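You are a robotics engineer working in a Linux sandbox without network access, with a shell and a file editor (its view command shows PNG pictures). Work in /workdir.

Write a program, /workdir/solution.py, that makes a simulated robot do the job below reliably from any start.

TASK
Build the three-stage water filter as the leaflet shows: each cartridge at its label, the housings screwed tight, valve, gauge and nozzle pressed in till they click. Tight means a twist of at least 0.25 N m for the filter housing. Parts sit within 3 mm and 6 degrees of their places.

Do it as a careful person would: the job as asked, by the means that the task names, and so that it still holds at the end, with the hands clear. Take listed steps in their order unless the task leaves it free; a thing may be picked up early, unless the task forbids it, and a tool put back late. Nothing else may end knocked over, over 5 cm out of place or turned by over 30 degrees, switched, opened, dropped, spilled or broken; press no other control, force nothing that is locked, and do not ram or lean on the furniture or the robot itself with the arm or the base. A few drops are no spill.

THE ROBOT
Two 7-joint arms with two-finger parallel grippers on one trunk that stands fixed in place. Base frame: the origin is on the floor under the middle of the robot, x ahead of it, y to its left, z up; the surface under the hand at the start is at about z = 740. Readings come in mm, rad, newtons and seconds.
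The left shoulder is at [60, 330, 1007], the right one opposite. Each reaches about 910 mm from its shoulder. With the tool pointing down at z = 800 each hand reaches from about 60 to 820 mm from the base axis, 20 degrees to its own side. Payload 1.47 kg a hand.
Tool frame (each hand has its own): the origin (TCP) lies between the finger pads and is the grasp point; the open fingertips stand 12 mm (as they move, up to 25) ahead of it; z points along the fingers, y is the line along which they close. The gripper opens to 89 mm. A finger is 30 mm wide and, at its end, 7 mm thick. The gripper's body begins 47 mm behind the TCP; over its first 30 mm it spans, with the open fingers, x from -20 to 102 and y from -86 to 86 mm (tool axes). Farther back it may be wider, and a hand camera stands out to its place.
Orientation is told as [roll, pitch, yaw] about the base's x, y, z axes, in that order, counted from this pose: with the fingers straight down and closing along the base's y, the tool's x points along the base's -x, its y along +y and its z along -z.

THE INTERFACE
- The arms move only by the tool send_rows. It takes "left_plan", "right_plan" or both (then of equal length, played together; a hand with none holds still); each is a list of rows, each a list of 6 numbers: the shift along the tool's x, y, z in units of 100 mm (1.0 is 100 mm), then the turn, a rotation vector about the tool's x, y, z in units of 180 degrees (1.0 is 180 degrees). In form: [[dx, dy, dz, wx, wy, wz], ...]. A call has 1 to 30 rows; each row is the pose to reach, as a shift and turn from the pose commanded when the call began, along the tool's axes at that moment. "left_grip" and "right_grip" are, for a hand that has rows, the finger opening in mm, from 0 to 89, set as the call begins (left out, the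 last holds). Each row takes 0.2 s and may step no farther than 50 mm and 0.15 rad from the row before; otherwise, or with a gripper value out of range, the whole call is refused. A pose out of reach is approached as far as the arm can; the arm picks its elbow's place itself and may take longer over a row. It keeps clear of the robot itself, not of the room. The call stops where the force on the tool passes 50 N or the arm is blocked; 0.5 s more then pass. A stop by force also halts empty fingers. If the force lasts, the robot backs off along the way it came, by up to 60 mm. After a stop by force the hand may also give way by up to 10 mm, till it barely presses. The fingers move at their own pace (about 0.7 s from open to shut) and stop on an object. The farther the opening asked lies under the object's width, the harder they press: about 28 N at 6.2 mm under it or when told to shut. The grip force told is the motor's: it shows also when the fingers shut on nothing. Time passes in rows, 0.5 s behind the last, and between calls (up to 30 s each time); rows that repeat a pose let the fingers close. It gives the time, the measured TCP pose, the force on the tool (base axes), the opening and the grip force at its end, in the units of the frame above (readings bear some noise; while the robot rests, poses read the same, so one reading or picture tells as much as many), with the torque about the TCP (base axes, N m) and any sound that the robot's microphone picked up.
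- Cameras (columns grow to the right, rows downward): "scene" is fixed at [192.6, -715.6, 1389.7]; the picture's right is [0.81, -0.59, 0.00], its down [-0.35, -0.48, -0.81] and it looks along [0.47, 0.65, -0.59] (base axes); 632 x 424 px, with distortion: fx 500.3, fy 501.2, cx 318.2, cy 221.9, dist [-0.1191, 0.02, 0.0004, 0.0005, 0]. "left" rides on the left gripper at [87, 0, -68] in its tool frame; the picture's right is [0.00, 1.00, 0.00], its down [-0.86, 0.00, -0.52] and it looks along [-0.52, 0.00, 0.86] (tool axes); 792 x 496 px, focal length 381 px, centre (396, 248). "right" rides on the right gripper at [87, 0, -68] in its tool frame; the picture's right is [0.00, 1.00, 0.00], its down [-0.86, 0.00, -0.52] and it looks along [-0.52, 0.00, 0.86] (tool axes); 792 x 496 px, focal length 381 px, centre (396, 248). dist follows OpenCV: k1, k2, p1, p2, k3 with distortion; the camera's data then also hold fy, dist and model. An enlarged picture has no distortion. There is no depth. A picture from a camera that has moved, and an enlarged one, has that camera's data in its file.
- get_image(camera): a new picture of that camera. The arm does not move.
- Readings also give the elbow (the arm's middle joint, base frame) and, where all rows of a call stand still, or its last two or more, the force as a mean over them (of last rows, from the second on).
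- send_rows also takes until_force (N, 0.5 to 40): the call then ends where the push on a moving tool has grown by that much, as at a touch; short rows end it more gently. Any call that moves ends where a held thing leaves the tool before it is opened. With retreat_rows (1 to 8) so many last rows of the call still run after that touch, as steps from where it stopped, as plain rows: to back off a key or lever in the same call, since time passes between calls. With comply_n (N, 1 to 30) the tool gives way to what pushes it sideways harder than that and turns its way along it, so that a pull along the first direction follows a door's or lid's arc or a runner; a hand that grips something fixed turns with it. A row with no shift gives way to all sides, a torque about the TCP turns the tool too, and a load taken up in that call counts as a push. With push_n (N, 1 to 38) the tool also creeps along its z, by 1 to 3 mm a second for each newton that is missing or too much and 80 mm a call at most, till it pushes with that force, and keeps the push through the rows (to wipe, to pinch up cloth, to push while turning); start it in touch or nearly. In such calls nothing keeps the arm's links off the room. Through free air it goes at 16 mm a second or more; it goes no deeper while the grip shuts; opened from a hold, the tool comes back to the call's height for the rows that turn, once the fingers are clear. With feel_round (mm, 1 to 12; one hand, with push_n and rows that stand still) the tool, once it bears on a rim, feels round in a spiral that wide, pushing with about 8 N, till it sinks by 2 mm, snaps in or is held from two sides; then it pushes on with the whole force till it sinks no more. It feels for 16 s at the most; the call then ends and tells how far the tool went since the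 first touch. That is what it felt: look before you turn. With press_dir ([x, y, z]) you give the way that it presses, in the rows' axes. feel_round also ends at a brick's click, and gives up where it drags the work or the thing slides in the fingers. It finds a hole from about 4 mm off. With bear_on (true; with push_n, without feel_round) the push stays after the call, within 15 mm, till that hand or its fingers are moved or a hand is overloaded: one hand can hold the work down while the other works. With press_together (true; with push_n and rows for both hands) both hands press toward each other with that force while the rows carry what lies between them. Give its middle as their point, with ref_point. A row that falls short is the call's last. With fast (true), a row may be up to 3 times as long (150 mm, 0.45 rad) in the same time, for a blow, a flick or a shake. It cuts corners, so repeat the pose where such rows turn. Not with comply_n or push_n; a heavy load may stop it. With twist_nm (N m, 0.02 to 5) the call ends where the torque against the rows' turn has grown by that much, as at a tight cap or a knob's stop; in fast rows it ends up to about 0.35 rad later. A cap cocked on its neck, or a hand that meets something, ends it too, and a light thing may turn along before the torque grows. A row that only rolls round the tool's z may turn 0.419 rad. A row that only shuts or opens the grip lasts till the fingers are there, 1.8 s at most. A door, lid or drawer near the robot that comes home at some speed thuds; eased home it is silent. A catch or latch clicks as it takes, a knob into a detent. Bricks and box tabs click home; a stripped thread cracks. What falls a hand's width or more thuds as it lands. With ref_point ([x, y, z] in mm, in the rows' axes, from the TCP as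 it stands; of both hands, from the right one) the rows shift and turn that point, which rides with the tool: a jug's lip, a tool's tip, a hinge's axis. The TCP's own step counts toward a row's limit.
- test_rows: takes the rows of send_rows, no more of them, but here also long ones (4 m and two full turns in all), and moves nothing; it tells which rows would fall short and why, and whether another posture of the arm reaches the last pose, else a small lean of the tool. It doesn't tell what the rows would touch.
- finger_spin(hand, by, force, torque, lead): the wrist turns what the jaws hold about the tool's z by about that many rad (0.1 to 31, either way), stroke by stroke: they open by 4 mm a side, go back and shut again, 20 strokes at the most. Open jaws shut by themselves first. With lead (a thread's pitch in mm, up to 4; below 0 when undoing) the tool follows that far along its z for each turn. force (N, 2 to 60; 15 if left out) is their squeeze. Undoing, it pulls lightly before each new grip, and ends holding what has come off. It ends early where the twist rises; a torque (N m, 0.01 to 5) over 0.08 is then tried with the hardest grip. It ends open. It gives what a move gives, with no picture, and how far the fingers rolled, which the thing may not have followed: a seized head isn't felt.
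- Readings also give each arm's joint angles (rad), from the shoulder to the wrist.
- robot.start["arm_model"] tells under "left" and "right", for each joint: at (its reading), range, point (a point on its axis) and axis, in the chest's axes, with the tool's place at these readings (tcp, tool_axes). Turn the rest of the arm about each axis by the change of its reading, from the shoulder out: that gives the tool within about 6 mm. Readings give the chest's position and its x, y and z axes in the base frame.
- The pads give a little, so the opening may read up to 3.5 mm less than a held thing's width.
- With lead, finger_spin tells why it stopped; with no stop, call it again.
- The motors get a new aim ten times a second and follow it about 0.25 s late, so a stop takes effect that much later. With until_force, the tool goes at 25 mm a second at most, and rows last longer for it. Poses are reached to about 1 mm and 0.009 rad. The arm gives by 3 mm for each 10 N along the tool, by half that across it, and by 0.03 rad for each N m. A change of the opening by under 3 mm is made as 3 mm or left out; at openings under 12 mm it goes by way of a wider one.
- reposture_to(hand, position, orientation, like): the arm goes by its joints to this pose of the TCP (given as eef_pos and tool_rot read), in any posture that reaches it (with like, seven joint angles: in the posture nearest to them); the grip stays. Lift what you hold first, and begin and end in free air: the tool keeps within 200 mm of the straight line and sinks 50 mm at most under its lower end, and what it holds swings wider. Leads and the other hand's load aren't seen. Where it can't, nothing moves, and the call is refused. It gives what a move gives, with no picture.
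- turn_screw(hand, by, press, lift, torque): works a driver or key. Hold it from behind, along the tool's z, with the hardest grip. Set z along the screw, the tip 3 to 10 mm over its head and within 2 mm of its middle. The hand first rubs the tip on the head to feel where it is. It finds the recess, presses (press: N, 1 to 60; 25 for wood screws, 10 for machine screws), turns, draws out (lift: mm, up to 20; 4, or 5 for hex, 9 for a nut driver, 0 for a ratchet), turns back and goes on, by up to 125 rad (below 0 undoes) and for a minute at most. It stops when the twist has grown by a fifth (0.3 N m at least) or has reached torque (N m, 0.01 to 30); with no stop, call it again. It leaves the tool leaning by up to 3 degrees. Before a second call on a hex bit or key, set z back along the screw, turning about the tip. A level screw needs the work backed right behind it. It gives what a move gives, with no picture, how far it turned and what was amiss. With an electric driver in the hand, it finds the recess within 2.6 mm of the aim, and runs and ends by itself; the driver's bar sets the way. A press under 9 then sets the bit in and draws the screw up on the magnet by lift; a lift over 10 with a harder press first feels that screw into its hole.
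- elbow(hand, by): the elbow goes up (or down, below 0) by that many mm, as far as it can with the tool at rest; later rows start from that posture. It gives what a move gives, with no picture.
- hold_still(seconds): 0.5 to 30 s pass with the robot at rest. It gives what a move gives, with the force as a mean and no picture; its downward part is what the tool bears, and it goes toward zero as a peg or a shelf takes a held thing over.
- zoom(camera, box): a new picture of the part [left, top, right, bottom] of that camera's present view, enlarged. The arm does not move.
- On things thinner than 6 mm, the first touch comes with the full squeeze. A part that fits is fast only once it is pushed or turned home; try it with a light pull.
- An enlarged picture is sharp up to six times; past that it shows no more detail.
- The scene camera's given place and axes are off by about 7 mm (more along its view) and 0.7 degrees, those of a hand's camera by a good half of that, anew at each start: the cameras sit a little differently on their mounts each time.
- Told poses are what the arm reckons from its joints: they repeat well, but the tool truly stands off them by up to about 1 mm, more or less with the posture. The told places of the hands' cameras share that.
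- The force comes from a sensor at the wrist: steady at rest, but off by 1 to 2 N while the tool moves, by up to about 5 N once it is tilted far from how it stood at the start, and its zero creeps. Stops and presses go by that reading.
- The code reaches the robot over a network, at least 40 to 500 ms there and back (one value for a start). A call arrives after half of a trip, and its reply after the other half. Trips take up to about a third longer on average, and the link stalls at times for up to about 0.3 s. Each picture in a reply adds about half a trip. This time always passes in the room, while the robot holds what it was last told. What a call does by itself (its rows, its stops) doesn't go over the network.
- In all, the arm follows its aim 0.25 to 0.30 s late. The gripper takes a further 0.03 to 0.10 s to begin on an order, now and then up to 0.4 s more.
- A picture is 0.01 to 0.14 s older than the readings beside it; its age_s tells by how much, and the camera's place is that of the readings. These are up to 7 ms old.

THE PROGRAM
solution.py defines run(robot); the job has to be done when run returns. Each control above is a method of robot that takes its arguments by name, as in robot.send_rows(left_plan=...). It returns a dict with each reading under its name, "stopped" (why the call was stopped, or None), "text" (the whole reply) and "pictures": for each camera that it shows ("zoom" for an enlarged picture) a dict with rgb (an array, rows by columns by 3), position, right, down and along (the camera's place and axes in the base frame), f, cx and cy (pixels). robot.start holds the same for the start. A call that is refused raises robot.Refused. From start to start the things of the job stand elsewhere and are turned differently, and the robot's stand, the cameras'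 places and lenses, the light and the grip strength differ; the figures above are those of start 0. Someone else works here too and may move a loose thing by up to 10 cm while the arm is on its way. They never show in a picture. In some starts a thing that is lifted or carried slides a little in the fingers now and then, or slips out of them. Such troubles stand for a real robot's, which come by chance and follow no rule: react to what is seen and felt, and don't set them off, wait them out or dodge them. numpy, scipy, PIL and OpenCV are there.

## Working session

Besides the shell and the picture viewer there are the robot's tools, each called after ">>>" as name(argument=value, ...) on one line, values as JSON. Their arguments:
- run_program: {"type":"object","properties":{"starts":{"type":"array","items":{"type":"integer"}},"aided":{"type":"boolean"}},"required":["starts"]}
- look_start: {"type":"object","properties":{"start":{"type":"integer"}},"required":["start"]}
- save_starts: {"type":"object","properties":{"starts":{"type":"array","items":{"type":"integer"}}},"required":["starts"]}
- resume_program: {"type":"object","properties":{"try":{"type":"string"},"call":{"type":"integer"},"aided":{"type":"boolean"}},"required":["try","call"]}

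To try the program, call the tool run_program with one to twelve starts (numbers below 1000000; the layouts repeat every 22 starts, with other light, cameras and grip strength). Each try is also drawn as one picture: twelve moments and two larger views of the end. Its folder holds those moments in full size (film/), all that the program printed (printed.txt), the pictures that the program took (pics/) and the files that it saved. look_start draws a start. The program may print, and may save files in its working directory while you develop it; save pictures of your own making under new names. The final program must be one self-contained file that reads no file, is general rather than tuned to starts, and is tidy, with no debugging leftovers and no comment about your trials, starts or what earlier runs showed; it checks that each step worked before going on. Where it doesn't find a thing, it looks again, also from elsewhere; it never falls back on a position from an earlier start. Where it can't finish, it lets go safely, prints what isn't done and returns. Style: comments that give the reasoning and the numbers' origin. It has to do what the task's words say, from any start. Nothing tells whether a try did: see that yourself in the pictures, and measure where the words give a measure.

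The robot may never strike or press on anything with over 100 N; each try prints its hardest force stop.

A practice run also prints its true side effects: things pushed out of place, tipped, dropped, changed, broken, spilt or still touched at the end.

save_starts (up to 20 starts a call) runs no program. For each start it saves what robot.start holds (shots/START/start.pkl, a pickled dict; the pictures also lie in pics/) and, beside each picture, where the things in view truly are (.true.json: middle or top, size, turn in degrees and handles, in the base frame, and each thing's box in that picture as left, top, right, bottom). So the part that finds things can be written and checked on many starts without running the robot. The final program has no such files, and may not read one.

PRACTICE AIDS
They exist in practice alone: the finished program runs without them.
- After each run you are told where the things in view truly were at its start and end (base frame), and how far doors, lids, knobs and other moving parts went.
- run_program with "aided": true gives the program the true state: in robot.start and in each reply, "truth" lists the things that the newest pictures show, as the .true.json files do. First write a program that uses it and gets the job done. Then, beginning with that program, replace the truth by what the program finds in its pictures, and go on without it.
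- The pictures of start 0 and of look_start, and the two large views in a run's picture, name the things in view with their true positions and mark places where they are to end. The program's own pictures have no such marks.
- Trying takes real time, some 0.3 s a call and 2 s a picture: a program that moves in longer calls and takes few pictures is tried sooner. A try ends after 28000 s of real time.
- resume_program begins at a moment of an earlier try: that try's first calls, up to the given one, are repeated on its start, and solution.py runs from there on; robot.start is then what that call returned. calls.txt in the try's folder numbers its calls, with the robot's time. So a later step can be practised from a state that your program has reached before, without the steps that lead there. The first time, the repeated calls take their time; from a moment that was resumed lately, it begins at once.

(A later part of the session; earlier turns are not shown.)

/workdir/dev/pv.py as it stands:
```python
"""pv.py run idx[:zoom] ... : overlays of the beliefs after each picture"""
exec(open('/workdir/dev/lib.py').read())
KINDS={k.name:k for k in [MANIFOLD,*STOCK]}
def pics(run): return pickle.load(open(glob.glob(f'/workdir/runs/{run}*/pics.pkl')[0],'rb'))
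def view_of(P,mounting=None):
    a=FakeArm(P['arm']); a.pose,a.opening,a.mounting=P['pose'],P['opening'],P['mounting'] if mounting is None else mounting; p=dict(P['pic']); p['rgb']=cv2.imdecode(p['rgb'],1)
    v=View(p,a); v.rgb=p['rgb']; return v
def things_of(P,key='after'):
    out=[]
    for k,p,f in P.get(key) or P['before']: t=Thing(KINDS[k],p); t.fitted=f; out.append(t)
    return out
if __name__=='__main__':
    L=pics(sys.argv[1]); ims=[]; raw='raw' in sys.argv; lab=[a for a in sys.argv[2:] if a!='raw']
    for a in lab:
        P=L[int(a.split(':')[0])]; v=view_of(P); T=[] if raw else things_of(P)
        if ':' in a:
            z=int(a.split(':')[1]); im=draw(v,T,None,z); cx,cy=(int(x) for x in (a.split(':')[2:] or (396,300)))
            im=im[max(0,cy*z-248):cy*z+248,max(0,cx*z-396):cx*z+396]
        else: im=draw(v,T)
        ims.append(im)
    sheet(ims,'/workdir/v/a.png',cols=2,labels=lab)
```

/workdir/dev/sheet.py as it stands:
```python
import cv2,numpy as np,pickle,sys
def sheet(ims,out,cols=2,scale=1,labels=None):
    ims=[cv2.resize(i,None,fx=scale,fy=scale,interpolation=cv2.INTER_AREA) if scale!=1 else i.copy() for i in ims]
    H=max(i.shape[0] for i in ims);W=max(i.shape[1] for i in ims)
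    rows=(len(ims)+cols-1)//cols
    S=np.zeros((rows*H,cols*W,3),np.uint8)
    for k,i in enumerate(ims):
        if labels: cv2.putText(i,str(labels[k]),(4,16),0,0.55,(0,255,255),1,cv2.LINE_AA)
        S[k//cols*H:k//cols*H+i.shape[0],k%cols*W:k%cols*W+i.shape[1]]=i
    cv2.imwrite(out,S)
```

View /workdir/v/b.png

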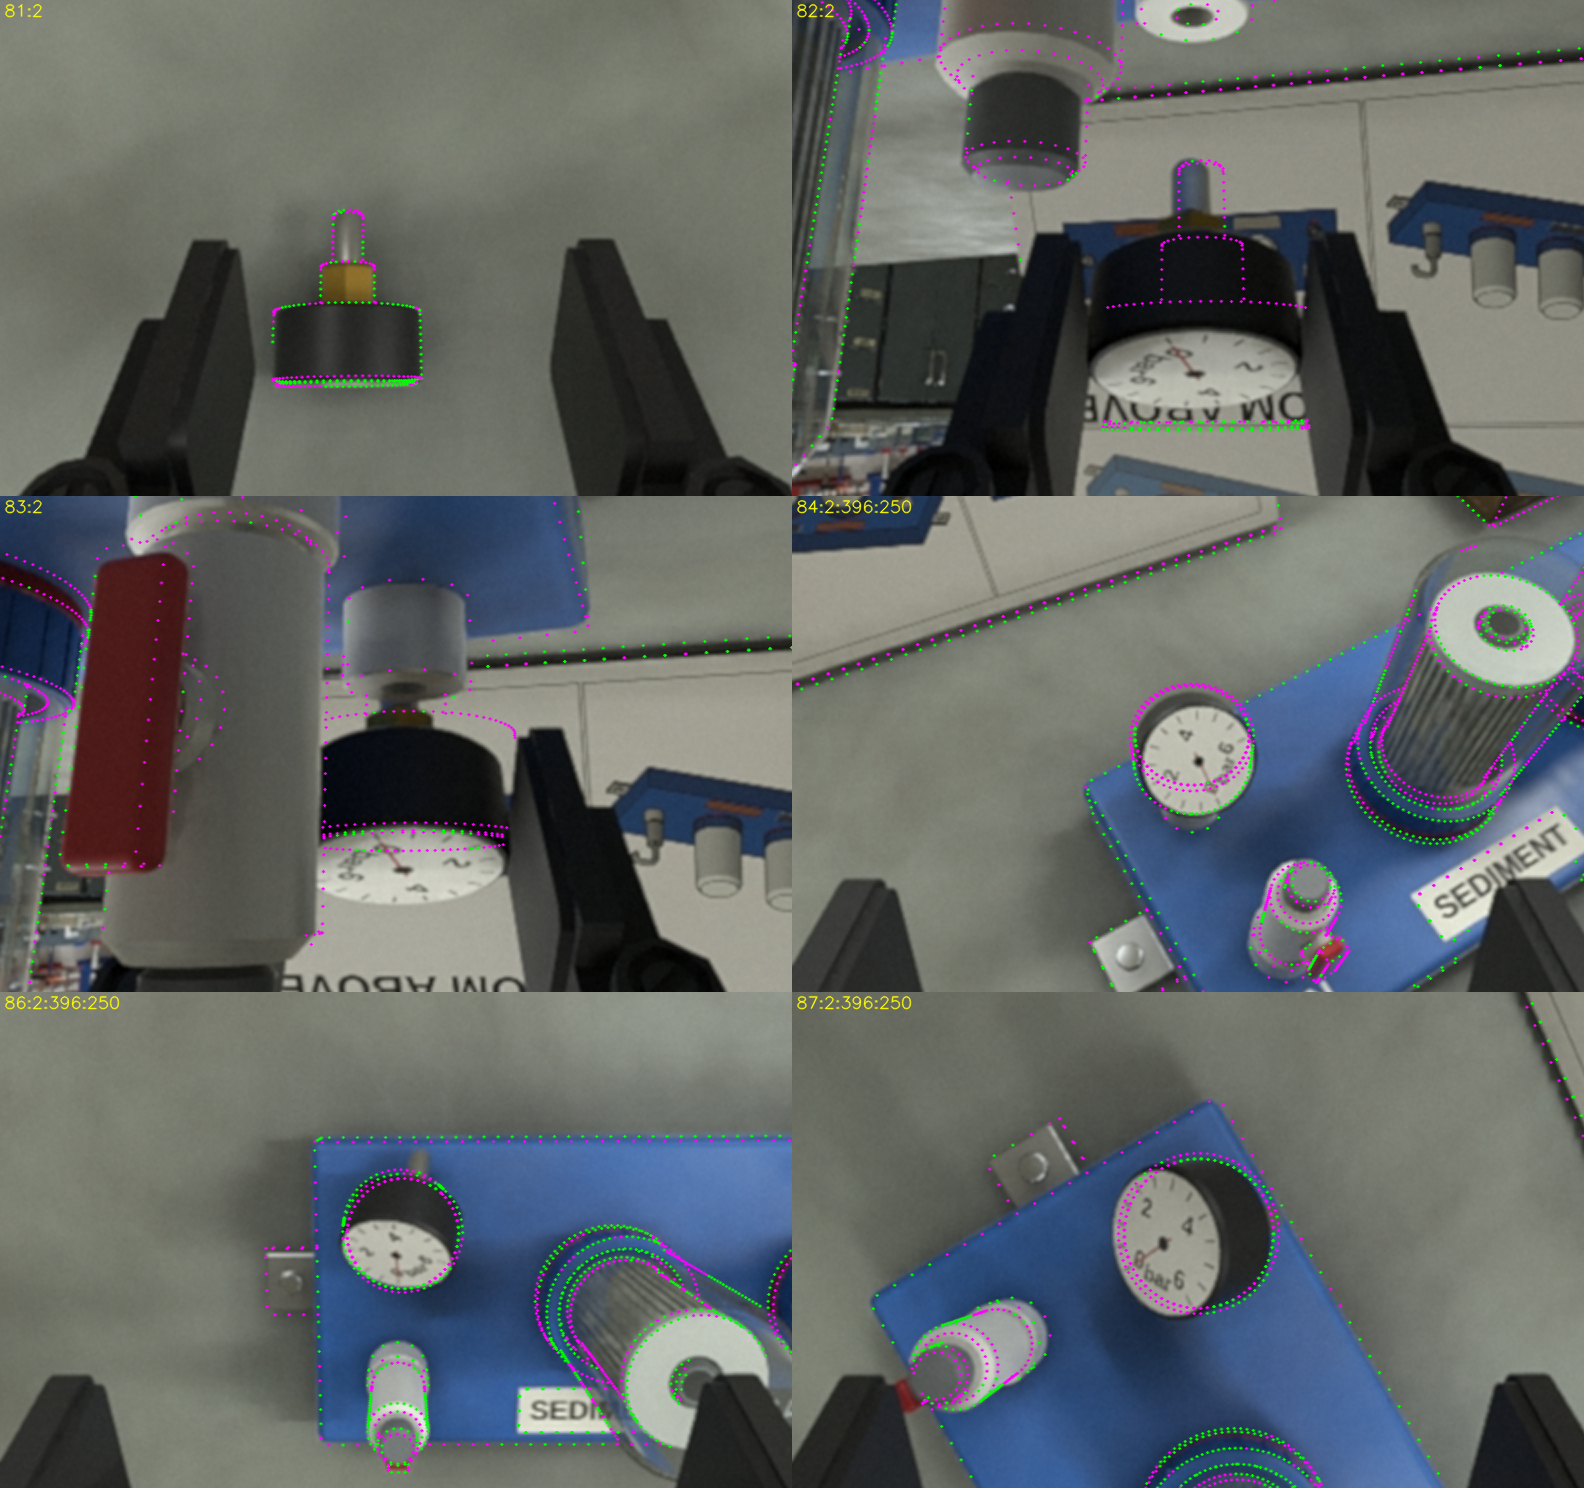

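View /workdir/v/a.png

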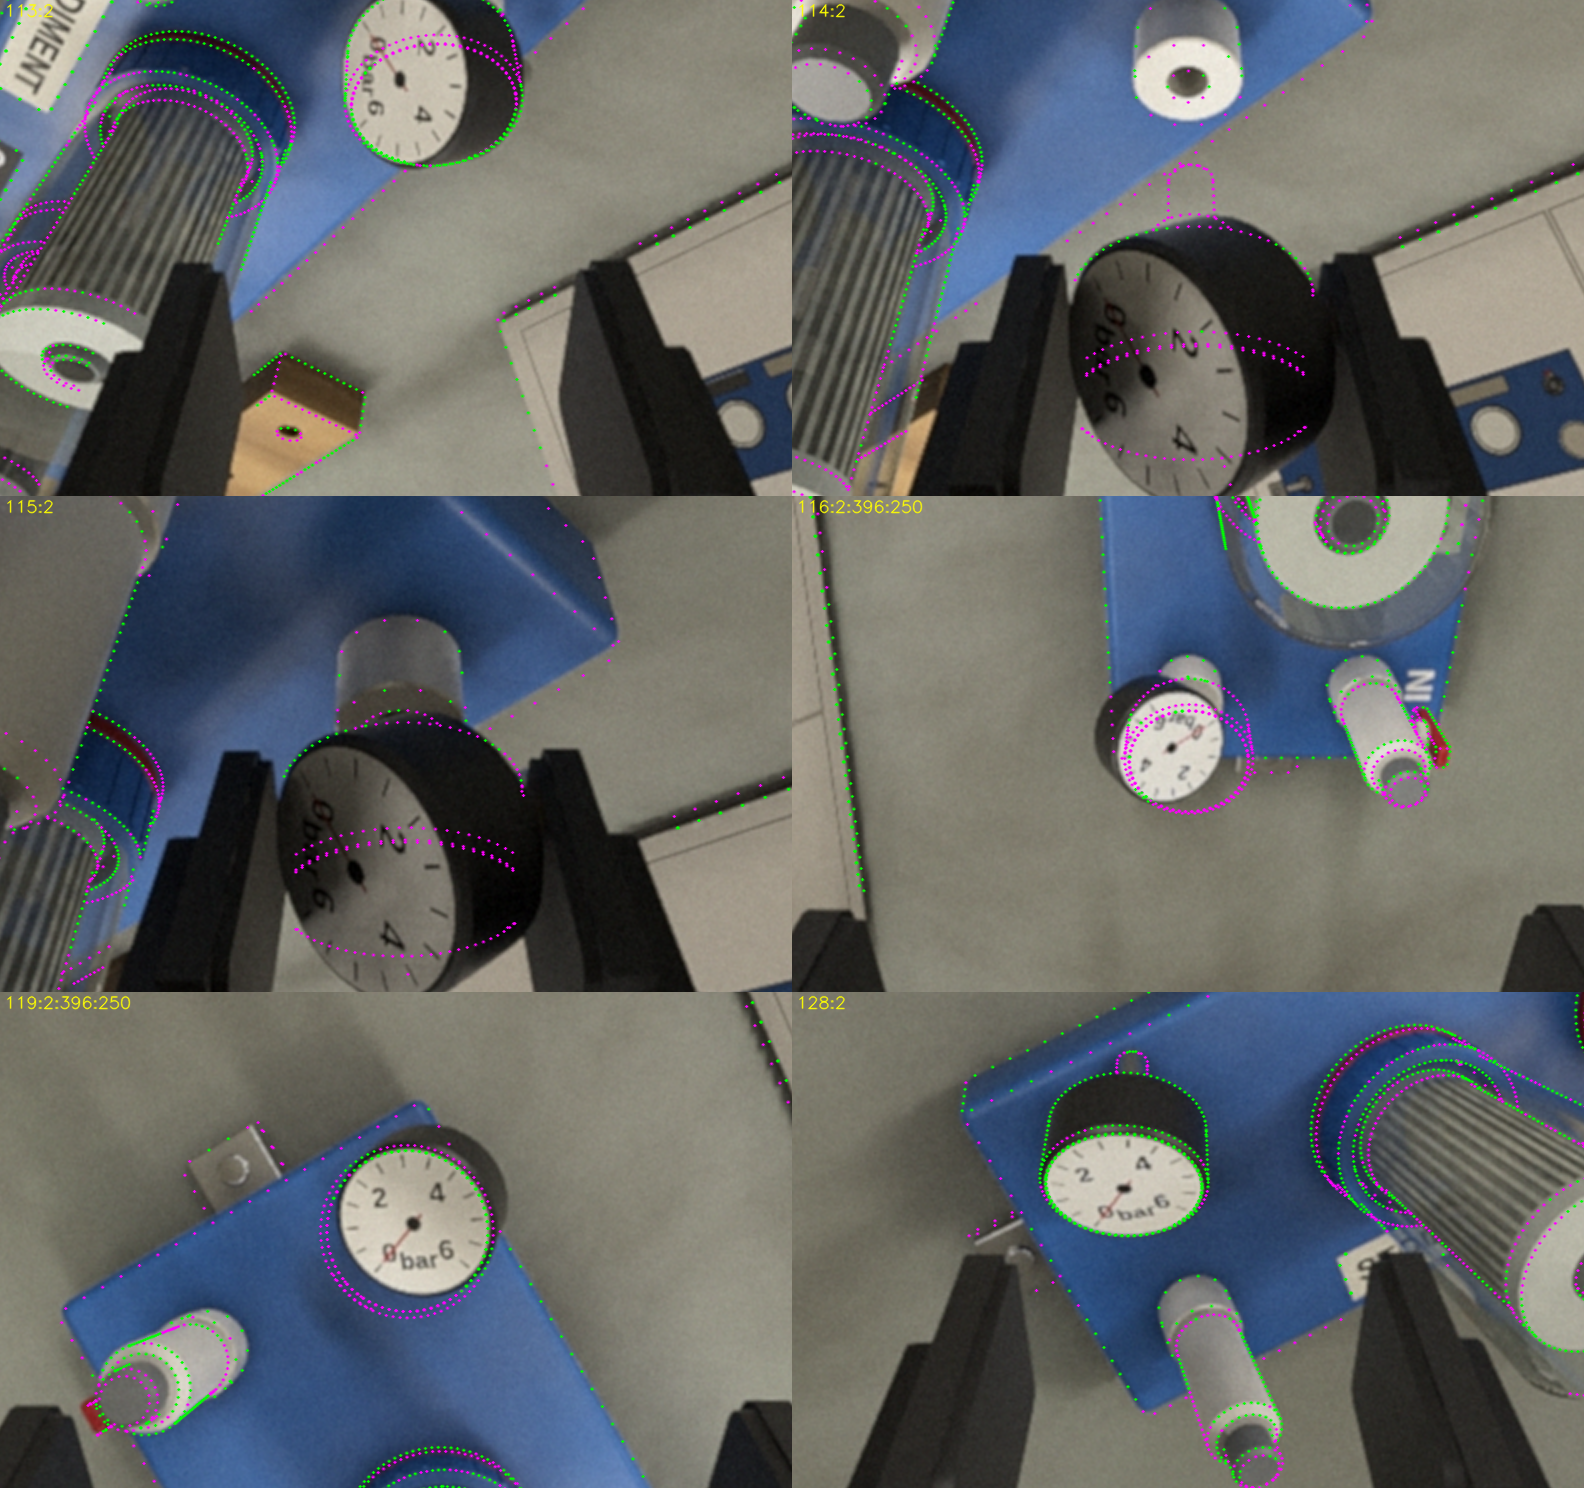

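```bash
cd /workdir; cat src/p4_vision.py
```

```text
# ---------------------------------------------------------------------------
# Seeing. Colours suggest where a thing may be; its model's edges, matched with
# the edges in the pictures, then say whether and exactly where it is there.
# ---------------------------------------------------------------------------

FAINT = 5.0  # grey levels per pixel: an edge this steep counts half; the grain makes about 1.5
TRIALS = np.random.default_rng(0).normal(size=(2500, 6)) * (np.arange(2500) > 0)[:, None]
USUAL_CAST = np.float32((1.03, 1, 0.91))  # of the table under the room's warm light
CELL = 4.0   # mm, of the plan of the table on which colours are gathered


def ramp(values, zero, one):
    return np.clip((values - zero) / (one - zero), 0, 1)


def morph(image, operation, size):
    return cv2.morphologyEx(image, operation, np.ones((size, size)))


def twist(x):
    return shift(*x[:3]) @ turn(*x[3:])


class View:
    """One picture of a hand's camera."""

    def __init__(self, picture, arm):
        self.arm, self.tool, self.opening = arm, arm.pose, round(arm.opening)
        axes = np.column_stack([picture[name] for name in ("right", "down", "along")])
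        self.told = pose(Rotation.from_matrix(axes).as_matrix(), picture["position"])
        self.focal, self.centre = picture["f"], np.array([picture["cx"], picture["cy"]]) - 0.5
        rgb = cv2.GaussianBlur(picture["rgb"].astype(np.float32), (0, 0), 0.8)
        # Most of what is not strongly coloured is the grey table, which gives light and colour cast away.
        rgb /= USUAL_CAST
        some = rgb[::4, ::4].reshape(-1, 3)
        plain = some[(some.min(1) > 0.78 * some.max(1)) & (some.max(1) > 70)]
        rgb /= np.median(plain, axis=0) if len(plain) > 300 else 130
        self.size = rgb.shape[1::-1]
        self.colours = self.sort_colours(rgb)
        grey = rgb.mean(2, keepdims=True)
        vivid = 75 * (grey + 1.5 * (rgb - grey))  # edges between colours are trusted more than those of shadows
        self.slopes = [cv2.Sobel(vivid, -1, *order, scale=1 / 8) for order in ((1, 0), (0, 1))]
        self.align()

    @staticmethod
    def sort_colours(rgb):
        """How well each pixel passes for each colour. The table is (1, 1, 1); the bounds are
        those between which the parts stay from deep shade to glare."""
        light = rgb.mean(2)
        warm, cold = ((rgb[..., i] - rgb[..., 1]) / (3 * light + 0.1) for i in (0, 2))
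        hue, depth = np.degrees(np.arctan2(cold, warm)), np.hypot(warm, cold)
        plain = ramp(depth, 0.09, 0.05)
        contrast = morph(light, cv2.MORPH_GRADIENT, 5)
        streaks = morph(morph(light, cv2.MORPH_TOPHAT, 11), cv2.MORPH_DILATE, 3)
        cracks = morph(light, cv2.MORPH_BLACKHAT, 7)
        slots = morph(morph(cracks / (light + cracks + 0.1), cv2.MORPH_CLOSE, 13), cv2.MORPH_OPEN, 5)  # side by side, not alone

        def hues(low, high, least):
            return ramp(hue, low - 7, low) * ramp(hue, high + 7, high) * ramp(depth, least / 2, least)

        colours = {"blue": hues(95, 145, 0.11), "red": hues(-15, 12, 0.13), "orange": hues(-50, -24, 0.2),
                   "wood": hues(-64, -32, 0.07) * ramp(depth, 0.26, 0.19), "brass": hues(-78, -55, 0.18),
                   "white": plain * ramp(light, 1.1, 1.35), "dark": plain * ramp(light, 0.85, 0.6),
                   "busy": plain * ramp(contrast, 0.15, 0.45), "gleam": plain * ramp(streaks, 0.1, 0.35),
                   "slotted": ramp(morph(depth, cv2.MORPH_DILATE, 5), 0.14, 0.07) * ramp(slots, 0.03, 0.12),
                   "pink": ramp(warm, 0, 0.15), "table": ramp(depth, 0.07, 0.04) * ramp(light, 0.3, 0.5)}
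        return {name: (255 * share).astype(np.uint8) for name, share in colours.items()}

    def align(self):
        """Takes on the camera's mounting as it is known now."""
        self.frame = self.told @ self.arm.mounting
        self.back, self.eye = inverse(self.frame), self.frame[:3, 3]
        self.free = 1 - self.outline(fingers(self.opening), self.tool, 4)

    def project(self, points):
        local = apply(self.back, points)
        return self.centre + self.focal * local[..., :2] / np.maximum(local[..., 2:], 1), local[..., 2]

    def outline(self, solids, where, margin):
        """The pixels that solids cover, and `margin` pixels round them."""
        mask = np.zeros(self.size[::-1], np.uint8)
        for solid in solids:
            pixels, depth = self.project(apply(where, solid.hull))
            if (depth > 10).sum() > 2:
                cv2.fillConvexPoly(mask, cv2.convexHull(pixels[depth > 10].round().astype(np.int32)), 1)
        return cv2.dilate(mask, np.ones((2 * margin + 1,) * 2))

    def sample(self, image, pixels):
        pixels = np.float32(pixels).reshape(len(pixels), -1, 2)
        return cv2.remap(image, pixels, None, cv2.INTER_LINEAR)

    def sees(self, points, things=()):
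        pixels, depth = self.project(points)
        seen = (depth > 20) & (pixels > 4).all(1) & (pixels < np.array(self.size) - 5).all(1)
        seen[seen] = self.free[tuple(pixels[seen, ::-1].round().astype(int).T)] > 0
        for thing in things:
            seen[seen] = ~thing.hides(points[seen], self.eye)
        return seen

    def on_plan(self, image, height, corner, cells):
        """An image of this view as it falls on a level plane, in cells from `corner` on."""
        lens = np.array([[self.focal, 0, self.centre[0]], [0, self.focal, self.centre[1]], [0, 0, 1]])
        plane = np.array([[CELL, 0, corner[0]], [0, CELL, corner[1]], [0, 0, height], [0, 0, 1]])
        return cv2.warpPerspective(image, lens @ self.back[:3] @ plane, tuple(cells),
                                   flags=cv2.WARP_INVERSE_MAP | cv2.INTER_LINEAR)


class Edges:
    """A thing's visible edges in one view, and what the picture shows across each of their points."""

    def __init__(self, thing, view, others):
        self.view = view
        pixel = np.linalg.norm(thing.middle - view.eye) / view.focal
        step = max(1.5, thing.kind.radius / 40, 3 * pixel)
        points, tangents = visible_edges(thing.kind.solids, apply(inverse(thing.pose), view.eye), step)
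        points = apply(thing.pose, points)
        seen = view.sees(points, others) | (thing.kind is PADS)
        self.points, tangents = points[seen], tangents[seen] @ thing.pose[:3, :3].T
        self.pixels, depth = view.project(self.points)
        motion = (view.focal * view.back[:2, :3] - (self.pixels - view.centre)[..., None] * view.back[2, :3])
        motion /= depth[:, None, None]
        self.normals = unit((motion @ tangents[..., None])[..., 0])[:, ::-1] * (1, -1)
        self.pixels_per_mm = (self.normals[:, None] @ motion)[:, 0]

    def slopes(self, frame):
        """By how many pixels each point moves across its edge with a twist in the given frame."""
        linear = self.pixels_per_mm @ frame[:3, :3]
        return np.hstack([linear, np.cross(apply(inverse(frame), self.points), linear)])

    def crests(self, reach):
        """For each point and each pixel up to `reach` across its edge: how clear an edge runs
        there alongside it (0 to 1), and its exact distance."""
        offsets = np.arange(-reach - 1, reach + 2)
        if not len(self.points):
            return np.zeros((2, 0, 2 * reach + 1))
        spots = self.pixels[:, None] + offsets[:, None] * self.normals[:, None]
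        gx, gy = (self.view.sample(image, spots) for image in self.view.slopes)
        nx, ny = self.normals.T[..., None, None]
        across = np.linalg.norm(gx * nx + gy * ny, axis=2)
        steep = np.maximum(across - 2 * np.linalg.norm(gx * ny - gy * nx, axis=2), 0)[:, 1:-1]
        before, here, after = across[:, :-2], across[:, 1:-1], across[:, 2:]
        clear = ((here >= before) & (here > after)) * steep ** 2 / (steep ** 2 + FAINT ** 2)
        return clear, offsets[1:-1] + np.clip((after - before) / np.maximum(4 * here - 2 * (before + after), 1e-6), -0.5, 0.5)

    def nearest(self, reach):
        """The distance to the best edge within `reach` of each point, and its weight."""
        clear, distance = self.crests(reach)
        best = (clear * np.exp(-0.5 * (distance / (0.6 * reach)) ** 2)).argmax(1)[:, None]
        return np.take_along_axis(distance, best, 1)[:, 0], np.take_along_axis(clear, best, 1)[:, 0]


def best_views(thing, views, others, count=3):
    """The views that show a thing largest."""
    some = thing.skin[::len(thing.kind.skin) // 30]
    worth = [view.sees(some, others).mean() / np.linalg.norm(thing.middle - view.eye) for view in views]
    return [views[i] for i in np.argsort(worth)[::-1][:count] if worth[i] > 0.3 * max(worth)]


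def robust_step(slopes, distances, weights, so_far, scale):
    """A least-squares step, in units of the prior's spread, that ignores stray edges. As the
    errors of neighbouring points go together, each counts as if it were 2 pixels unsure."""
    step = np.zeros(len(so_far))
    for _ in range(5):
        weighted = slopes.T * weights / (1 + ((distances - slopes @ step) / scale) ** 2) / 2 ** 2
        step = np.linalg.solve(weighted @ slopes + np.eye(len(step)), weighted @ distances - so_far)
    return step


def colour_shares(thing, views, others, frame=np.eye(4), twists=np.zeros((1, 6))):
    """How much of its telling colours a thing would show after each of some small twists."""
    shares = []
    for colour, points in thing.kind.marks(thing.pose).items():
        seen = [view.sees(points, others if colour in thing.kind.spots else [thing, *others]) for view in views]
        if np.sum(seen) > 5:
            local = apply(inverse(frame), points)
            moved = apply(frame, local + twists[:, None, :3] + np.cross(twists[:, None, 3:], local))
            shares.append(np.hstack([view.sample(view.colours[colour], view.project(moved[:, some])[0])
                                     for view, some in zip(views, seen) if some.any()]).mean(1) / 255)
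    return np.mean(shares, 0) if shares else np.full(len(twists), 0.1)


def weigh(kind, edges, colours):
    """One figure from the two kinds of evidence. Chrome mirrors the table, so its outline says less
    than its gleam."""
    trust = 0.4 if "gleam" in kind.spots else 1
    return np.maximum(edges, 0) ** trust * colours ** (1.5 - trust)


def fit(thing, views, others, doubt, frame=None, rough=False):
    """Moves a thing's pose onto its edges and colours in the views. `doubt` is the spread of the
    pose so far, as a twist in `frame` (if left out: the base's axes, at the thing's middle)."""
    frame = shift(*thing.middle) if frame is None else frame
    start, doubt, total = inverse(frame) @ thing.pose, np.array(doubt, float), np.zeros(6)
    others = [other for other in others if other is not thing]
    # First all points vote on many trial poses: that is not misled by highlights and stripes.
    for share, reach in ((1, 0),) if rough else ((1, 0), (0.35, 0), (0, 3), (0, 2)):
        edges = [Edges(thing, view, others) for view in views]
        if sum(len(e.points) for e in edges) < 10:
            return
        centre = frame @ shift(*total[:3] * doubt[:3])
        slopes = np.vstack([e.slopes(centre) for e in edges]) * doubt
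        if share:
            blur = share * np.percentile(np.linalg.norm(slopes, axis=1), 80)
            reach = int(min(2.5 * blur, 50)) + 2
            clear = np.vstack([e.crests(reach)[0] for e in edges])
            width = max(1.5, 0.3 * blur)
            votes = grey_dilation(clear, structure=-(np.arange(-int(width), int(width) + 1)[None] / (width + 1)) ** 2)
            trials = share * TRIALS[:700 if rough else None] * (doubt > 0)
            few = slice(None, None, len(slopes) // 250 + 1)
            places = np.clip(np.rint(slopes[few] @ trials.T).astype(int) + reach, 0, 2 * reach)
            tally = weigh(thing.kind, np.take_along_axis(votes[few], places, 1).mean(0),
                          colour_shares(thing, views, others, centre, trials * doubt) + 0.05)
            total = total + trials[(tally * (1 - 0.008 * ((total + trials) ** 2).sum(1))).argmax()]
        else:
            distances, weights = (np.concatenate(part) for part in zip(*(e.nearest(reach) for e in edges)))
            total = total + robust_step(slopes, distances, weights, total, reach / 3)
        thing.pose = frame @ twist(total * doubt) @ start


def support(thing, views, others):
    """For each point on a thing's edges that is in sight, how well the views bear it out (0 to 1)."""
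    others = [other for other in others if other is not thing]
    found = [Edges(thing, view, others).nearest(3) for view in views]
    return np.array([share for distances, weights in found for share in weights * ramp(np.abs(distances), 2.5, 1)])


def edge_share(thing, views, others):
    shares = support(thing, views, others)
    return shares.mean() if len(shares) > 15 else 0.0


def merit(thing, views, others):
    """How well the views bear a thing out, from 0 to 1."""
    others = [other for other in others if other is not thing]
    return weigh(thing.kind, edge_share(thing, views, others), colour_shares(thing, views, others)[0])


def red_turn(thing, view, mark):
    """By how much a thing is turned about its axis from its pose so far, as told by some points of a red
    mark. The gauge's needle is thinner than a pixel's blur, so it only tinges the white."""
    angles = np.radians(np.arange(360))
    points = apply(thing.pose, mark @ axis_turns(UP, angles).transpose(0, 2, 1))
    tinge = view.sample(view.colours["pink"], view.project(points)[0]).mean(1)
    peak = np.maximum(tinge - (tinge.max() + np.median(tinge)) / 2, 0)
    return np.angle(peak @ np.exp(1j * angles))


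def spout_turn(nozzle, view):
    """The same for the nozzle, from the way in which the streaks of light run along the top of its spout."""
    points = apply(nozzle.pose, list(itertools.product(spread(8, 21, 0.5), spread(-5.5, 5.5, 0.25), (78,))))
    pixels = view.project(points)[0]
    slopes = np.stack([view.sample(image, pixels)[:, 0] for image in view.slopes], 2)
    x, y = (slopes @ (view.project(points + axis)[0] - pixels)[..., None] for axis in nozzle.pose[:3, :2].T)
    streaks = -(x + 1j * y) ** 2  # a streak has no direction, so its angle counts double
    double = np.angle(streaks.sum())
    for _ in range(3):
        double = np.angle(streaks[np.abs(wrap(np.angle(streaks) - double)) < 0.6].sum())
    return double / 2


def true_turn(fitting, view):
    """Sets a standing fitting's turn right by a view from straight above."""
    for _ in range(2):
        if fitting.kind is NOZZLE:
            fitting.pose = fitting.pose @ turn(z=spout_turn(fitting, view))
        else:
            centred = Thing(fitting.kind, fitting.pose)
            fit(centred, [view], (), (1, 1, 0, 0, 0, 0))
            fitting.pose = fitting.pose @ turn(z=red_turn(centred, view, NEEDLE if fitting.kind is GAUGE else LEVER))


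def calibrate(arms, manifold, views):
    """Finds how the hands' cameras really sit, from views of the manifold and of their own pads.
    The priors are the 4 mm and 0.4 degrees by which their mountings are said to be off, and the
    millimetre by which an arm may stand off its told pose, differently in each view."""
    doubt = np.array([(4, 4, 4, 0.007, 0.007, 0.007)] * len(arms) + [(10, 10, 0, 0, 0, 0.03)]
                     + [(0.7, 0.7, 0.7, 0.002, 0.002, 0.002)] * len(views))
    twists, frame = np.zeros(doubt.shape), manifold.pose
    for stage, reach in enumerate((16, 12, 8, 6, 10, 6, 4, 3, 2, 2)):
        found = []
        for i, view in enumerate(views, len(arms) + 1):
            # The pads are so near that they lie within reach only once the manifold has done the rough work.
            for thing in [Thing(MANIFOLD, manifold.pose @ twist(twists[i]))] + [Thing(PADS, view.tool)] * (stage > 3):
                edges = Edges(thing, view, ())
                slopes = np.zeros((len(edges.points), *doubt.shape))
                slopes[:, arms.index(view.arm)] = -edges.slopes(view.frame)
                if thing.kind is MANIFOLD:
                    slopes[:, i] = slopes[:, len(arms)] = edges.slopes(thing.pose)
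                found.append(((slopes * doubt).reshape(-1, doubt.size), *edges.nearest(reach)))
        so_far = (twists / np.maximum(doubt, 1e-9)).ravel()
        twists += robust_step(*map(np.concatenate, zip(*found)), so_far, reach / 3).reshape(-1, 6) * doubt
        manifold.pose = frame @ twist(twists[len(arms)])
        for arm, error in zip(arms, twists):
            arm.mounting = twist(error)
        for view in views:
            view.align()


class Plan:
    """The colours that several views show over a part of the table, seen from above."""

    def __init__(self, views, known, low, high, refuted=()):
        self.views, self.known, self.refuted = views, known, refuted
        self.corner = np.array(low, float)
        self.cells = np.ceil((np.array(high) - low) / CELL).astype(int)
        self.pictures, self.levels = {}, {}

    def unexplained(self, view, colour):
        """The pixels of a colour, leaving out those that known things account for."""
        if (view, colour) not in self.pictures:
            counts = view.free.copy()
            for thing in self.known:
                solids = [s for s in thing.kind.solids if s.colour == colour or thing.kind in (LEAFLET, RING) and colour != "wood"
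                          or colour in ("busy", "gleam", "slotted") and s.colour not in ("wood", "blue")]
                solids += [TITLE] * (thing.kind is MANIFOLD)
                if solids:
                    counts &= 1 - view.outline(solids, thing.pose, 3)
            self.pictures[view, colour] = np.dstack([view.colours[colour] * counts / np.float32(255), counts])
        return self.pictures[view, colour]

    def share(self, colour, height):
        """For each cell, the share of the views that show a colour at that height above it."""
        level = 8 * round(height / 8)
        if (colour, level) not in self.levels:
            both = sum(view.on_plan(self.unexplained(view, colour), level, self.corner, self.cells) for view in self.views)
            self.levels[colour, level] = both[..., 0] / (both[..., 1] + 0.3)
        return self.levels[colour, level]

    def table(self):
        """The outline of the table's top, the largest grey patch, less a rim of 40 mm."""
        grey = morph(np.uint8(self.share("table", TABLE) > 0.55), cv2.MORPH_OPEN, 7)
        patch = max(cv2.findContours(grey, cv2.RETR_EXTERNAL, cv2.CHAIN_APPROX_SIMPLE)[0], key=cv2.contourArea)
        top = cv2.erode(cv2.fillConvexPoly(0 * grey, cv2.convexHull(patch), 1), np.ones((21, 21)), borderValue=0)
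        return np.float32(cv2.convexHull(cv2.findNonZero(top))[:, 0] * CELL + self.corner)

    def suspects(self, kind, rest, period, table):
        """Poses in one kind of rest at which a thing's colours show, the likeliest first."""
        allowed = np.zeros(self.cells[::-1], np.uint8)
        cv2.fillConvexPoly(allowed, np.int32((table - self.corner) / CELL), 1)
        found, marks = [], kind.marks(shift(z=TABLE) @ rest)
        for yaw in np.arange(0, period - 0.01, rad(5 if kind.radius > 100 else 15)) if period else (0,):
            tally = allowed
            for colour, points in marks.items():
                points = apply(turn(z=yaw), points)
                tally = tally * sum(np.roll(self.share(colour, z), (-round(y / CELL), -round(x / CELL)), (0, 1))
                                    for x, y, z in points) / len(points)
            rows, columns = np.nonzero((tally == cv2.dilate(tally, np.ones((7, 7)))) & (tally > 0.2 * tally.max()))
            found += [(tally[r, c], (c, r), yaw) for r, c in zip(rows, columns)]
        for _, cell, yaw in sorted(found, reverse=True)[:150]:
            yield shift(*self.corner + CELL * np.array(cell), TABLE) @ turn(z=yaw) @ rest

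    def possible(self, thing, propped):
        """Whether a thing would have something to rest on, and not be inside another. A standing
        part may stick in a hole with up to a third of its skin."""
        skin = thing.skin
        gaps = np.array([other.distance(skin) for other in self.known] + [skin[:, 2] - TABLE])
        resting = gaps[:-1].min() < 7 if propped else gaps.min() < 4
        inside = 0.2 if propped else 0.35 if thing.pose[2, 2] > 0.9 else 0.15
        return (resting and gaps[-1].min() > -6 and (gaps < -2).mean(1).max() < inside
                and (gaps[:-1] < 1).mean(1).max(initial=0) < 0.45)

    def worth(self, thing, views):
        """A match's merit, cut down if known things account for its colours, or if it has misled before."""
        own = shown = 0.1
        for view, (colour, points) in itertools.product(views, thing.kind.marks(thing.pose).items()):
            pixels = view.project(points[view.sees(points, self.known)])[0]
            if len(pixels):
                own += view.sample(self.unexplained(view, colour), pixels)[..., 0].sum()
                shown += view.sample(view.colours[colour], pixels).sum() / 255
        misled = sum(ramp(np.linalg.norm(other.middle - thing.middle), 35, 20) for other in self.refuted if other.kind is thing.kind)
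        return merit(thing, views, self.known) * ramp(own / shown, 0.1, 0.7) * 0.72 ** min(misled, 2)

    def search(self, kind, table, fallen=False):
        """The best match for a kind of thing that is not one of the known things, and its merit.
        A thing that may have fallen is also looked for on top of the others, and leaning on them."""
        holder, seats = SEATS.get(kind, (None, ()))
        seated = self.best(kind, [([thing.pose @ seat for thing in self.known if thing.kind is holder for seat in seats], 0)])
        if seated[0] > 0.2:
            return seated
        fallen = fallen and kind.propped
        rests = kind.rests + [(raised(rest, DECK), period) for rest, period in kind.on_table if fallen]
        found = self.best(kind, [(self.suspects(kind, rest, period, table), period) for rest, period in rests])
        found = found if found[0] > seated[0] else seated
        if found[1] and kind in STANDS:  # their even colour tells little of how far along their length they lie
            way = found[1].pose[:3, 0 if kind is HOLDER else 2]
            slid = self.best(kind, [([shift(*step * way) @ found[1].pose for step in (-20, -10, 10, 20)], 1)])
            found = slid if slid[0] > found[0] else found
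        if fallen and found[0] < 0.5:
            propped = self.best(kind, [(self.suspects(kind, rest, 2 * math.pi, table), 1) for rest in kind.propped], True)
            found = propped if propped[0] > found[0] + 0.05 else found
        if fallen and found[1] and min(other.distance(found[1].skin).min() for other in self.known) < 7:
            varied = self.varied(found[1])
            found = varied if varied[0] > found[0] + 0.03 else found
        return found

    def varied(self, thing):
        """The best match near a part that touches others: it may rest at any roll, and its ends are easily mixed up."""
        kind, hub, best = thing.kind, shift(z=thing.kind.middle[2]), (0, None)
        views = best_views(thing, self.views, self.known, 4)
        for end, roll in itertools.product((0, math.pi), (-1, -0.5, 0, 0.5, 1) if kind.one_sided else (0,)):
            guess = Thing(kind, thing.pose @ hub @ turn(x=end) @ turn(z=roll) @ inverse(hub))
            for share in (1, 0.4):
                fit(guess, views, self.known, share * np.array((4, 4, 5, 0.12, 0.12, 0.25 * kind.one_sided)), guess.pose @ hub)
            if self.possible(guess, True):
                best = max(best, (self.worth(guess, views), guess), key=lambda pair: pair[0])
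        return best

    def best(self, kind, groups, propped=False):
        tried = []
        for poses, period in groups:
            turning = (0.03 if kind.radius > 100 else 0.12) * bool(period)
            doubt = np.array((5, 5, 4 * propped, 0.12 * propped, 0.12 * propped, turning))
            things = (thing for thing in (Thing(kind, where) for where in poses) if self.possible(thing, propped))
            for thing in itertools.islice(things, 16 if period and not propped else 8):
                views = best_views(thing, self.views, self.known, 2 + propped)
                fit(thing, views, self.known, doubt, rough=True)
                tried.append((self.worth(thing, views), thing, doubt))
        best = 0, None
        for _, thing, doubt in sorted(tried, key=lambda entry: -entry[0])[:5]:
            views = best_views(thing, self.views, self.known, 4)
            fit(thing, views, self.known, doubt * (0.8 if propped else 0.45))
            if self.possible(thing, propped):
                best = max(best, (self.worth(thing, views), thing), key=lambda pair: pair[0])
        return best
```

```bash
cd /workdir; cat dev/lib.py; ls runs/*/pics.pkl | wc -l; grep -l "measure_load" dev/t*.py; for k in "seal ring" "core tube" cartridge housing valve gauge nozzle; do echo "$k: $(cat runs/05[2-9]*/log.txt runs/06*/log.txt | awk -v k="$k" '/> insert/{on=index($0,k)>0} on&&/< measure_load/{for(i=1;i<=NF;i++) if($i=="share") print $(i+1)}' | sort -n | tr '\n' ' ' | cut -c1-700)"; done
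```

```text
import sys,pickle,time,glob,os
sys.path.insert(0,'/workdir/dev')
from sheet import sheet
PARTS=sorted(glob.glob('/workdir/src/p*.py'))
exec(compile(''.join(open(p).read() for p in PARTS),'/workdir/v/all.py','exec')); open('/workdir/v/all.py','w').write(''.join(open(p).read() for p in PARTS))
np.set_printoptions(precision=2,suppress=True,linewidth=170)
def load(n):
    L=pickle.load(open(f'/workdir/data/s{n}.pkl','rb')); T={}
    for l in L:
        for t in l[4] or []: T[(t['name'],tuple(t['centre']))]=t
    return L[:-1],L[-1][3],list(T.values())
class FakeArm:
    def __init__(s,h): s.name=h; s.mounting=np.eye(4)
def views_of(L):
    arms={h:FakeArm(h) for h in('left','right')}; V=[]
    for tag,h,p,r,_ in L:
        a=arms[h]; a.pose=pose(Rotation.from_euler('xyz',r[h+'_tool_rot']).as_matrix()@TOOL_DOWN,r[h+'_eef_pos']); a.opening=r[h+'_grip_width']
        v=View(p,a); v.tag=tag; v.rgb=p['rgb']; V.append(v)
    return arms,V
def draw(v,things,crop=None,zoom=1):
    im=np.ascontiguousarray(v.rgb[...,::-1]).copy()
    if zoom!=1: im=cv2.resize(im,None,fx=zoom,fy=zoom,interpolation=cv2.INTER_CUBIC)
    for t in things:
        e=Edges(t,v,[o for o in things if o is not t]); d,w=e.nearest(3)
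        for u,dd,ww in zip(e.pixels,d,w):
            u=(u+.5)*zoom-.5; cv2.circle(im,(int(u[0]*16),int(u[1]*16)),14,(0,255,0) if ww>.4 and abs(dd)<1.5 else (255,0,255),-1,cv2.LINE_AA,4)
    if crop is not None:
        c=(v.project(np.array([crop[0]]))[0][0]*zoom).astype(int); h=crop[1]
        im=cv2.copyMakeBorder(im,2*h,2*h,2*h,2*h,0); c=np.clip(c,-h,np.array(v.size)*zoom+h-1).astype(int)+2*h; im=im[c[1]-h:c[1]+h,c[0]-h:c[0]+h].copy()
    return im
61
dev/t13.py
dev/t16.py
dev/t25.py
dev/t40.py
dev/t42.py
seal ring: 0.68 0.71 0.71 0.71 0.71 0.71 0.72 0.72 0.72 0.73 0.73 0.73 0.73 0.73 0.74 0.74 0.74 0.75 0.75 0.75 0.75 0.75 0.75 0.75 0.76 0.76 0.76 0.76 0.77 0.77 0.77 0.77 0.77 0.77 0.77 0.77 0.77 0.78 0.78 0.78 0.78 0.78 0.78 0.78 0.79 0.79 0.79 0.79 0.79 0.79 0.79 0.79 0.79 0.79 0.79 0.79 0.79 0.79 0.79 0.80 0.80 0.80 0.80 0.80 0.80 0.80 0.80 0.80 0.80 0.80 0.80 0.80 0.80 0.80 0.80 0.80 0.80 0.80 0.81 0.81 0.81 0.81 0.81 0.81 0.81 0.81 0.81 0.81 0.81 0.81 0.81 0.81 0.81 0.81 0.81 0.81 0.82 0.82 0.82 0.82 0.82 0.82 0.82 0.82 0.82 0.82 0.82 0.82 0.82 0.82 0.82 0.82 0.82 0.83 0.83 0.83 0.83 0.83 0.83 0.83 0.83 0.83 0.83 0.83 0.84 0.84 0.84 0.84 0.84 0.84 0.84 0.84 0.84 0.84 0.84 0.84 0.84 0.85 0.85 0.85 
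core tube: 0.42 0.43 0.44 0.45 0.48 0.49 0.49 0.49 0.50 0.50 0.50 0.50 0.51 0.52 0.52 0.52 0.53 0.53 0.53 0.54 0.54 0.54 0.55 0.55 0.55 0.55 0.56 0.56 0.56 0.56 0.56 0.56 0.57 0.58 0.58 0.58 0.60 0.60 0.60 0.61 0.61 0.61 0.62 0.62 0.62 0.62 0.62 0.62 0.63 0.63 0.63 0.63 0.63 0.64 0.65 0.65 0.65 0.65 0.66 0.66 0.66 0.66 0.66 0.66 0.66 0.67 0.67 0.67 0.67 0.67 0.67 0.68 0.68 0.68 0.68 0.68 0.69 0.69 0.70 0.71 0.72 
cartridge: 0.52 0.53 0.57 0.57 0.58 0.58 0.58 0.59 0.59 0.59 0.59 0.59 0.60 0.60 0.61 0.62 0.62 0.63 0.63 0.63 0.64 0.64 0.64 0.64 0.64 0.64 0.65 0.65 0.65 0.65 0.66 0.66 0.66 0.66 0.66 0.66 0.66 0.66 0.66 0.67 0.67 0.67 0.67 0.67 0.67 0.67 0.68 0.68 0.69 0.69 0.69 0.69 0.70 0.70 0.70 0.70 0.70 0.70 0.71 0.71 0.71 0.71 0.71 0.71 0.71 0.72 0.72 0.72 0.72 0.72 0.72 0.73 0.74 0.74 0.74 0.74 0.76 0.76 0.77 
housing: 0.07 0.08 0.11 0.14 0.23 0.24 0.26 0.27 0.27 0.28 0.32 0.40 0.42 0.43 0.48 0.53 0.54 0.54 0.56 0.58 0.58 0.59 0.60 0.61 0.62 0.62 0.63 0.63 0.65 0.65 0.65 0.65 0.65 0.65 0.65 0.65 0.65 0.65 0.66 0.66 0.66 0.67 0.67 0.68 0.68 0.68 0.68 0.68 0.69 0.69 0.69 0.69 0.69 0.69 0.69 0.70 0.70 0.70 0.71 0.71 0.71 0.71 0.71 0.71 0.71 0.71 0.71 0.71 0.72 0.72 0.72 0.72 0.72 0.72 0.72 0.73 0.73 0.73 0.73 0.74 0.74 0.74 0.74 0.75 0.77 0.77 0.77 
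valve: 0.35 0.40 0.42 0.43 0.45 0.46 0.46 0.47 0.47 0.48 0.48 0.49 0.49 0.49 0.49 0.49 0.49 0.50 0.50 0.50 0.51 0.51 0.51 0.51 0.51 0.51 0.52 0.52 0.52 0.52 0.52 0.52 0.52 0.52 0.53 0.53 0.54 0.54 0.54 0.55 0.55 0.56 0.56 0.56 0.56 0.57 0.57 0.57 0.58 0.58 0.59 0.59 0.59 0.59 0.61 
gauge: 0.12 0.13 0.22 0.27 0.41 0.47 0.47 0.50 0.52 0.52 0.53 0.55 0.55 0.56 0.56 0.57 0.57 0.58 0.61 0.62 0.62 0.63 0.63 0.63 0.64 0.64 0.65 0.65 0.65 0.66 0.67 0.67 0.67 0.67 0.68 0.68 0.69 0.69 0.69 0.71 0.74 0.75 0.76 0.77 0.79 0.79 0.79 0.81 0.81 0.84 0.85 0.86 0.87 0.88 
nozzle: 0.12 0.16 0.21 0.26 0.26 0.27 0.30 0.37 0.39 0.40 0.40 0.42 0.42 0.43 0.43 0.45 0.45 0.46 0.47 0.48 0.48 0.48 0.48 0.48 0.48 0.49 0.49 0.49 0.49 0.49 0.50 0.51 0.52 0.52 0.52 0.52 0.53 0.54 0.54 0.55 0.55 0.55 0.56 0.56 0.57 0.58 0.59 0.59 0.60 0.60 0.61 0.61 0.62 0.65 0.65 0.66 0.68 0.71 
```

```bash
cd /workdir; cat dev/t42.py; for f in runs/04[5-9]*/log.txt runs/05*/log.txt runs/06*/log.txt; do awk -v f=$f '/> insert/{k=$0} /picture [0-9]+ /{p=$4" "$6} /< measure_load/{for(i=1;i<=NF;i++) if($i=="share" && $(i+1)<0.4) print f, p, k, $0}' $f; done | sed -E 's/ +/ /g; s/runs\///; s/\/log.txt//; s/> insert//; s/< measure_load//' | cut -c1-190
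```

```text
"""replays measure_load on recorded pictures: t42.py name runs..."""
exec(open('/workdir/dev/pv.py').read().split("\nif __name__")[0])
name=sys.argv[1]; E=[]
for d in sorted(glob.glob('/workdir/runs/0[4-9]*/pics.pkl')):
    r=d.split('/')[-2]
    if r<'042': continue
    for i,P in enumerate(pics(r)):
        if P['where'] not in('aim','push_past_seal') or P['load'] is None or not P['truth']: continue
        T=things_of(P,'before'); t=T[P['load']]
        if name not in t.kind.name: continue
        tr=[x for x in P['truth'] if x['name']==t.kind.name]
        if not tr: continue
        c=min(tr,key=lambda x:np.linalg.norm(np.array(x['centre'])-t.middle)); v=view_of(P); a=v.arm; a.load=t; a.held=inverse(a.pose)@t.pose
        h=Hands.__new__(Hands); h.things=T; out=[]
        p0=t.pose.copy(); e0=t.middle-c['centre']
        h.measure_load(a,v); e=t.middle-c['centre']; tl=math.degrees(tilt_of(t.pose)); sh=edge_share(t,[v],T)
        t.pose=raised(p0,-e0[2]); h.measure_load(a,v,True); e2=t.middle-c['centre']
        print(r,i,P['where'][:4],'lean',round(math.degrees(math.acos(-a.pose[2,2]))),'before',e0,'after',e,f"tilt {tl:.0f}/{c['tilt']} share {sh:.2f} | felt",e2,f'tilt {math.degrees(tilt_of(t.pose)):.0f}'); E.append(e)
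print(np.sqrt((np.array(E)**2).mean(0)))
052_start114 68 aim  filter housing  [643.6 -29.6 863.7] share 0.28 err [ 2.5 0.5 -18.3] tilt 1/0 yaw 15/-165.0
054_start122 107 aim  outlet nozzle  [642. -97.4 812.4] share 0.12 
054_start122 120 aim  outlet nozzle  [640.4 -96.8 810.6] share 0.39 
054_start124 88 aim  filter housing  [631.1 111.8 882.8] share 0.27 err [ -4.2 1.4 -16.5] tilt 6/1 yaw -30/150.0
054_start124 89 aim  filter housing  [645.9 105.4 883. ] share 0.32 err [ 0.3 -1.3 -17.1] tilt 3/5 yaw -30/150.0
054_start124 90 aim  filter housing  [636.4 110.6 882.5] share 0.26 err [ -1.1 -0.3 -17.7] tilt 5/1 yaw -30/150.0
054_start124 92 aim  filter housing  [641.4 107.2 883.1] share 0.23 err [ 3.9 0.7 -18.9] tilt 1/9 yaw 15/-165.0
054_start124 146 aim  filter housing  [640. 108. 883.6] share 0.14 err [ 1.6 -0.5 1.6] tilt 1/37 yaw -30/162.0
054_start124 147 aim  filter housing  [648.9 99.5 882.7] share 0.08 err [ 5.4 -3.5 -22.6] tilt 7/39 yaw -29/163.0
054_start124 148 aim  filter housing  [658.1 94.7 883.4] share 0.07 err [ 13.2 -8. -22.3] tilt 10/45 yaw -28/166.0
054_start124 149 aim  filter housing  [641.4 104.1 882.2] share 0.11 err [ 11.2 -6.2 -23.8] tilt 2/55 yaw -28/169.0
054_start125 139 aim  outlet nozzle  [ 641.9 -198.9 812.9] share 0.30 err [ 2.1 -0.6 1.2] tilt 0/1 yaw -165/-164.0
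054_start125 140 push_past_seal  outlet nozzle  [ 641.4 -198.7 784.1] share 0.26 err [ 1.7 -0.4 1.5] tilt 0/1 yaw -165/-164.0
056_start127 45 aim  outlet nozzle  [ 640.6 -198.2 809.4] share 0.37 err [ 0.2 1.1 -0.2] tilt 0/1 yaw -164/-165.0
057_start128 113 aim  outlet nozzle  [640.7 -98.6 813.5] share 0.16 err [-7.4 -1.6 0.9] tilt 0/14 yaw 36/27.0
057_start128 114 push_past_seal  outlet nozzle  [642.3 -98.1 773.5] share 0.21 err [-7.5 -1.3 -3.1] tilt 1/16 yaw 37/26.0
058_start128 15 aim  outlet nozzle  [641.5 -98.2 810.8] share 0.27 err [ 0.2 -0.1 2.3] tilt 1/0 yaw 45/45.0
060_start1010 111 aim  outlet nozzle  [640.7 -96.5 810.5] share 0.26 
062_start2006 59 aim  filter housing  [635.3 -30.1 862.7] share 0.24 
062_start2006 60 aim  filter housing  [643.9 -30.2 864.9] share 0.27 
062_start2019 67 aim  inlet valve  [612.7 135.9 810.3] share 0.35 
062_start2019 82 aim  pressure gauge  [670.6 137.4 817.1] share 0.27 
062_start2019 83 push_past_seal  pressure gauge  [673.2 135.4 768.3] share 0.22 
062_start2019 114 aim  pressure gauge  [671.9 136.2 809.4] share 0.12 
062_start2019 115 push_past_seal  pressure gauge  [671.1 136.5 772.4] share 0.13 
```

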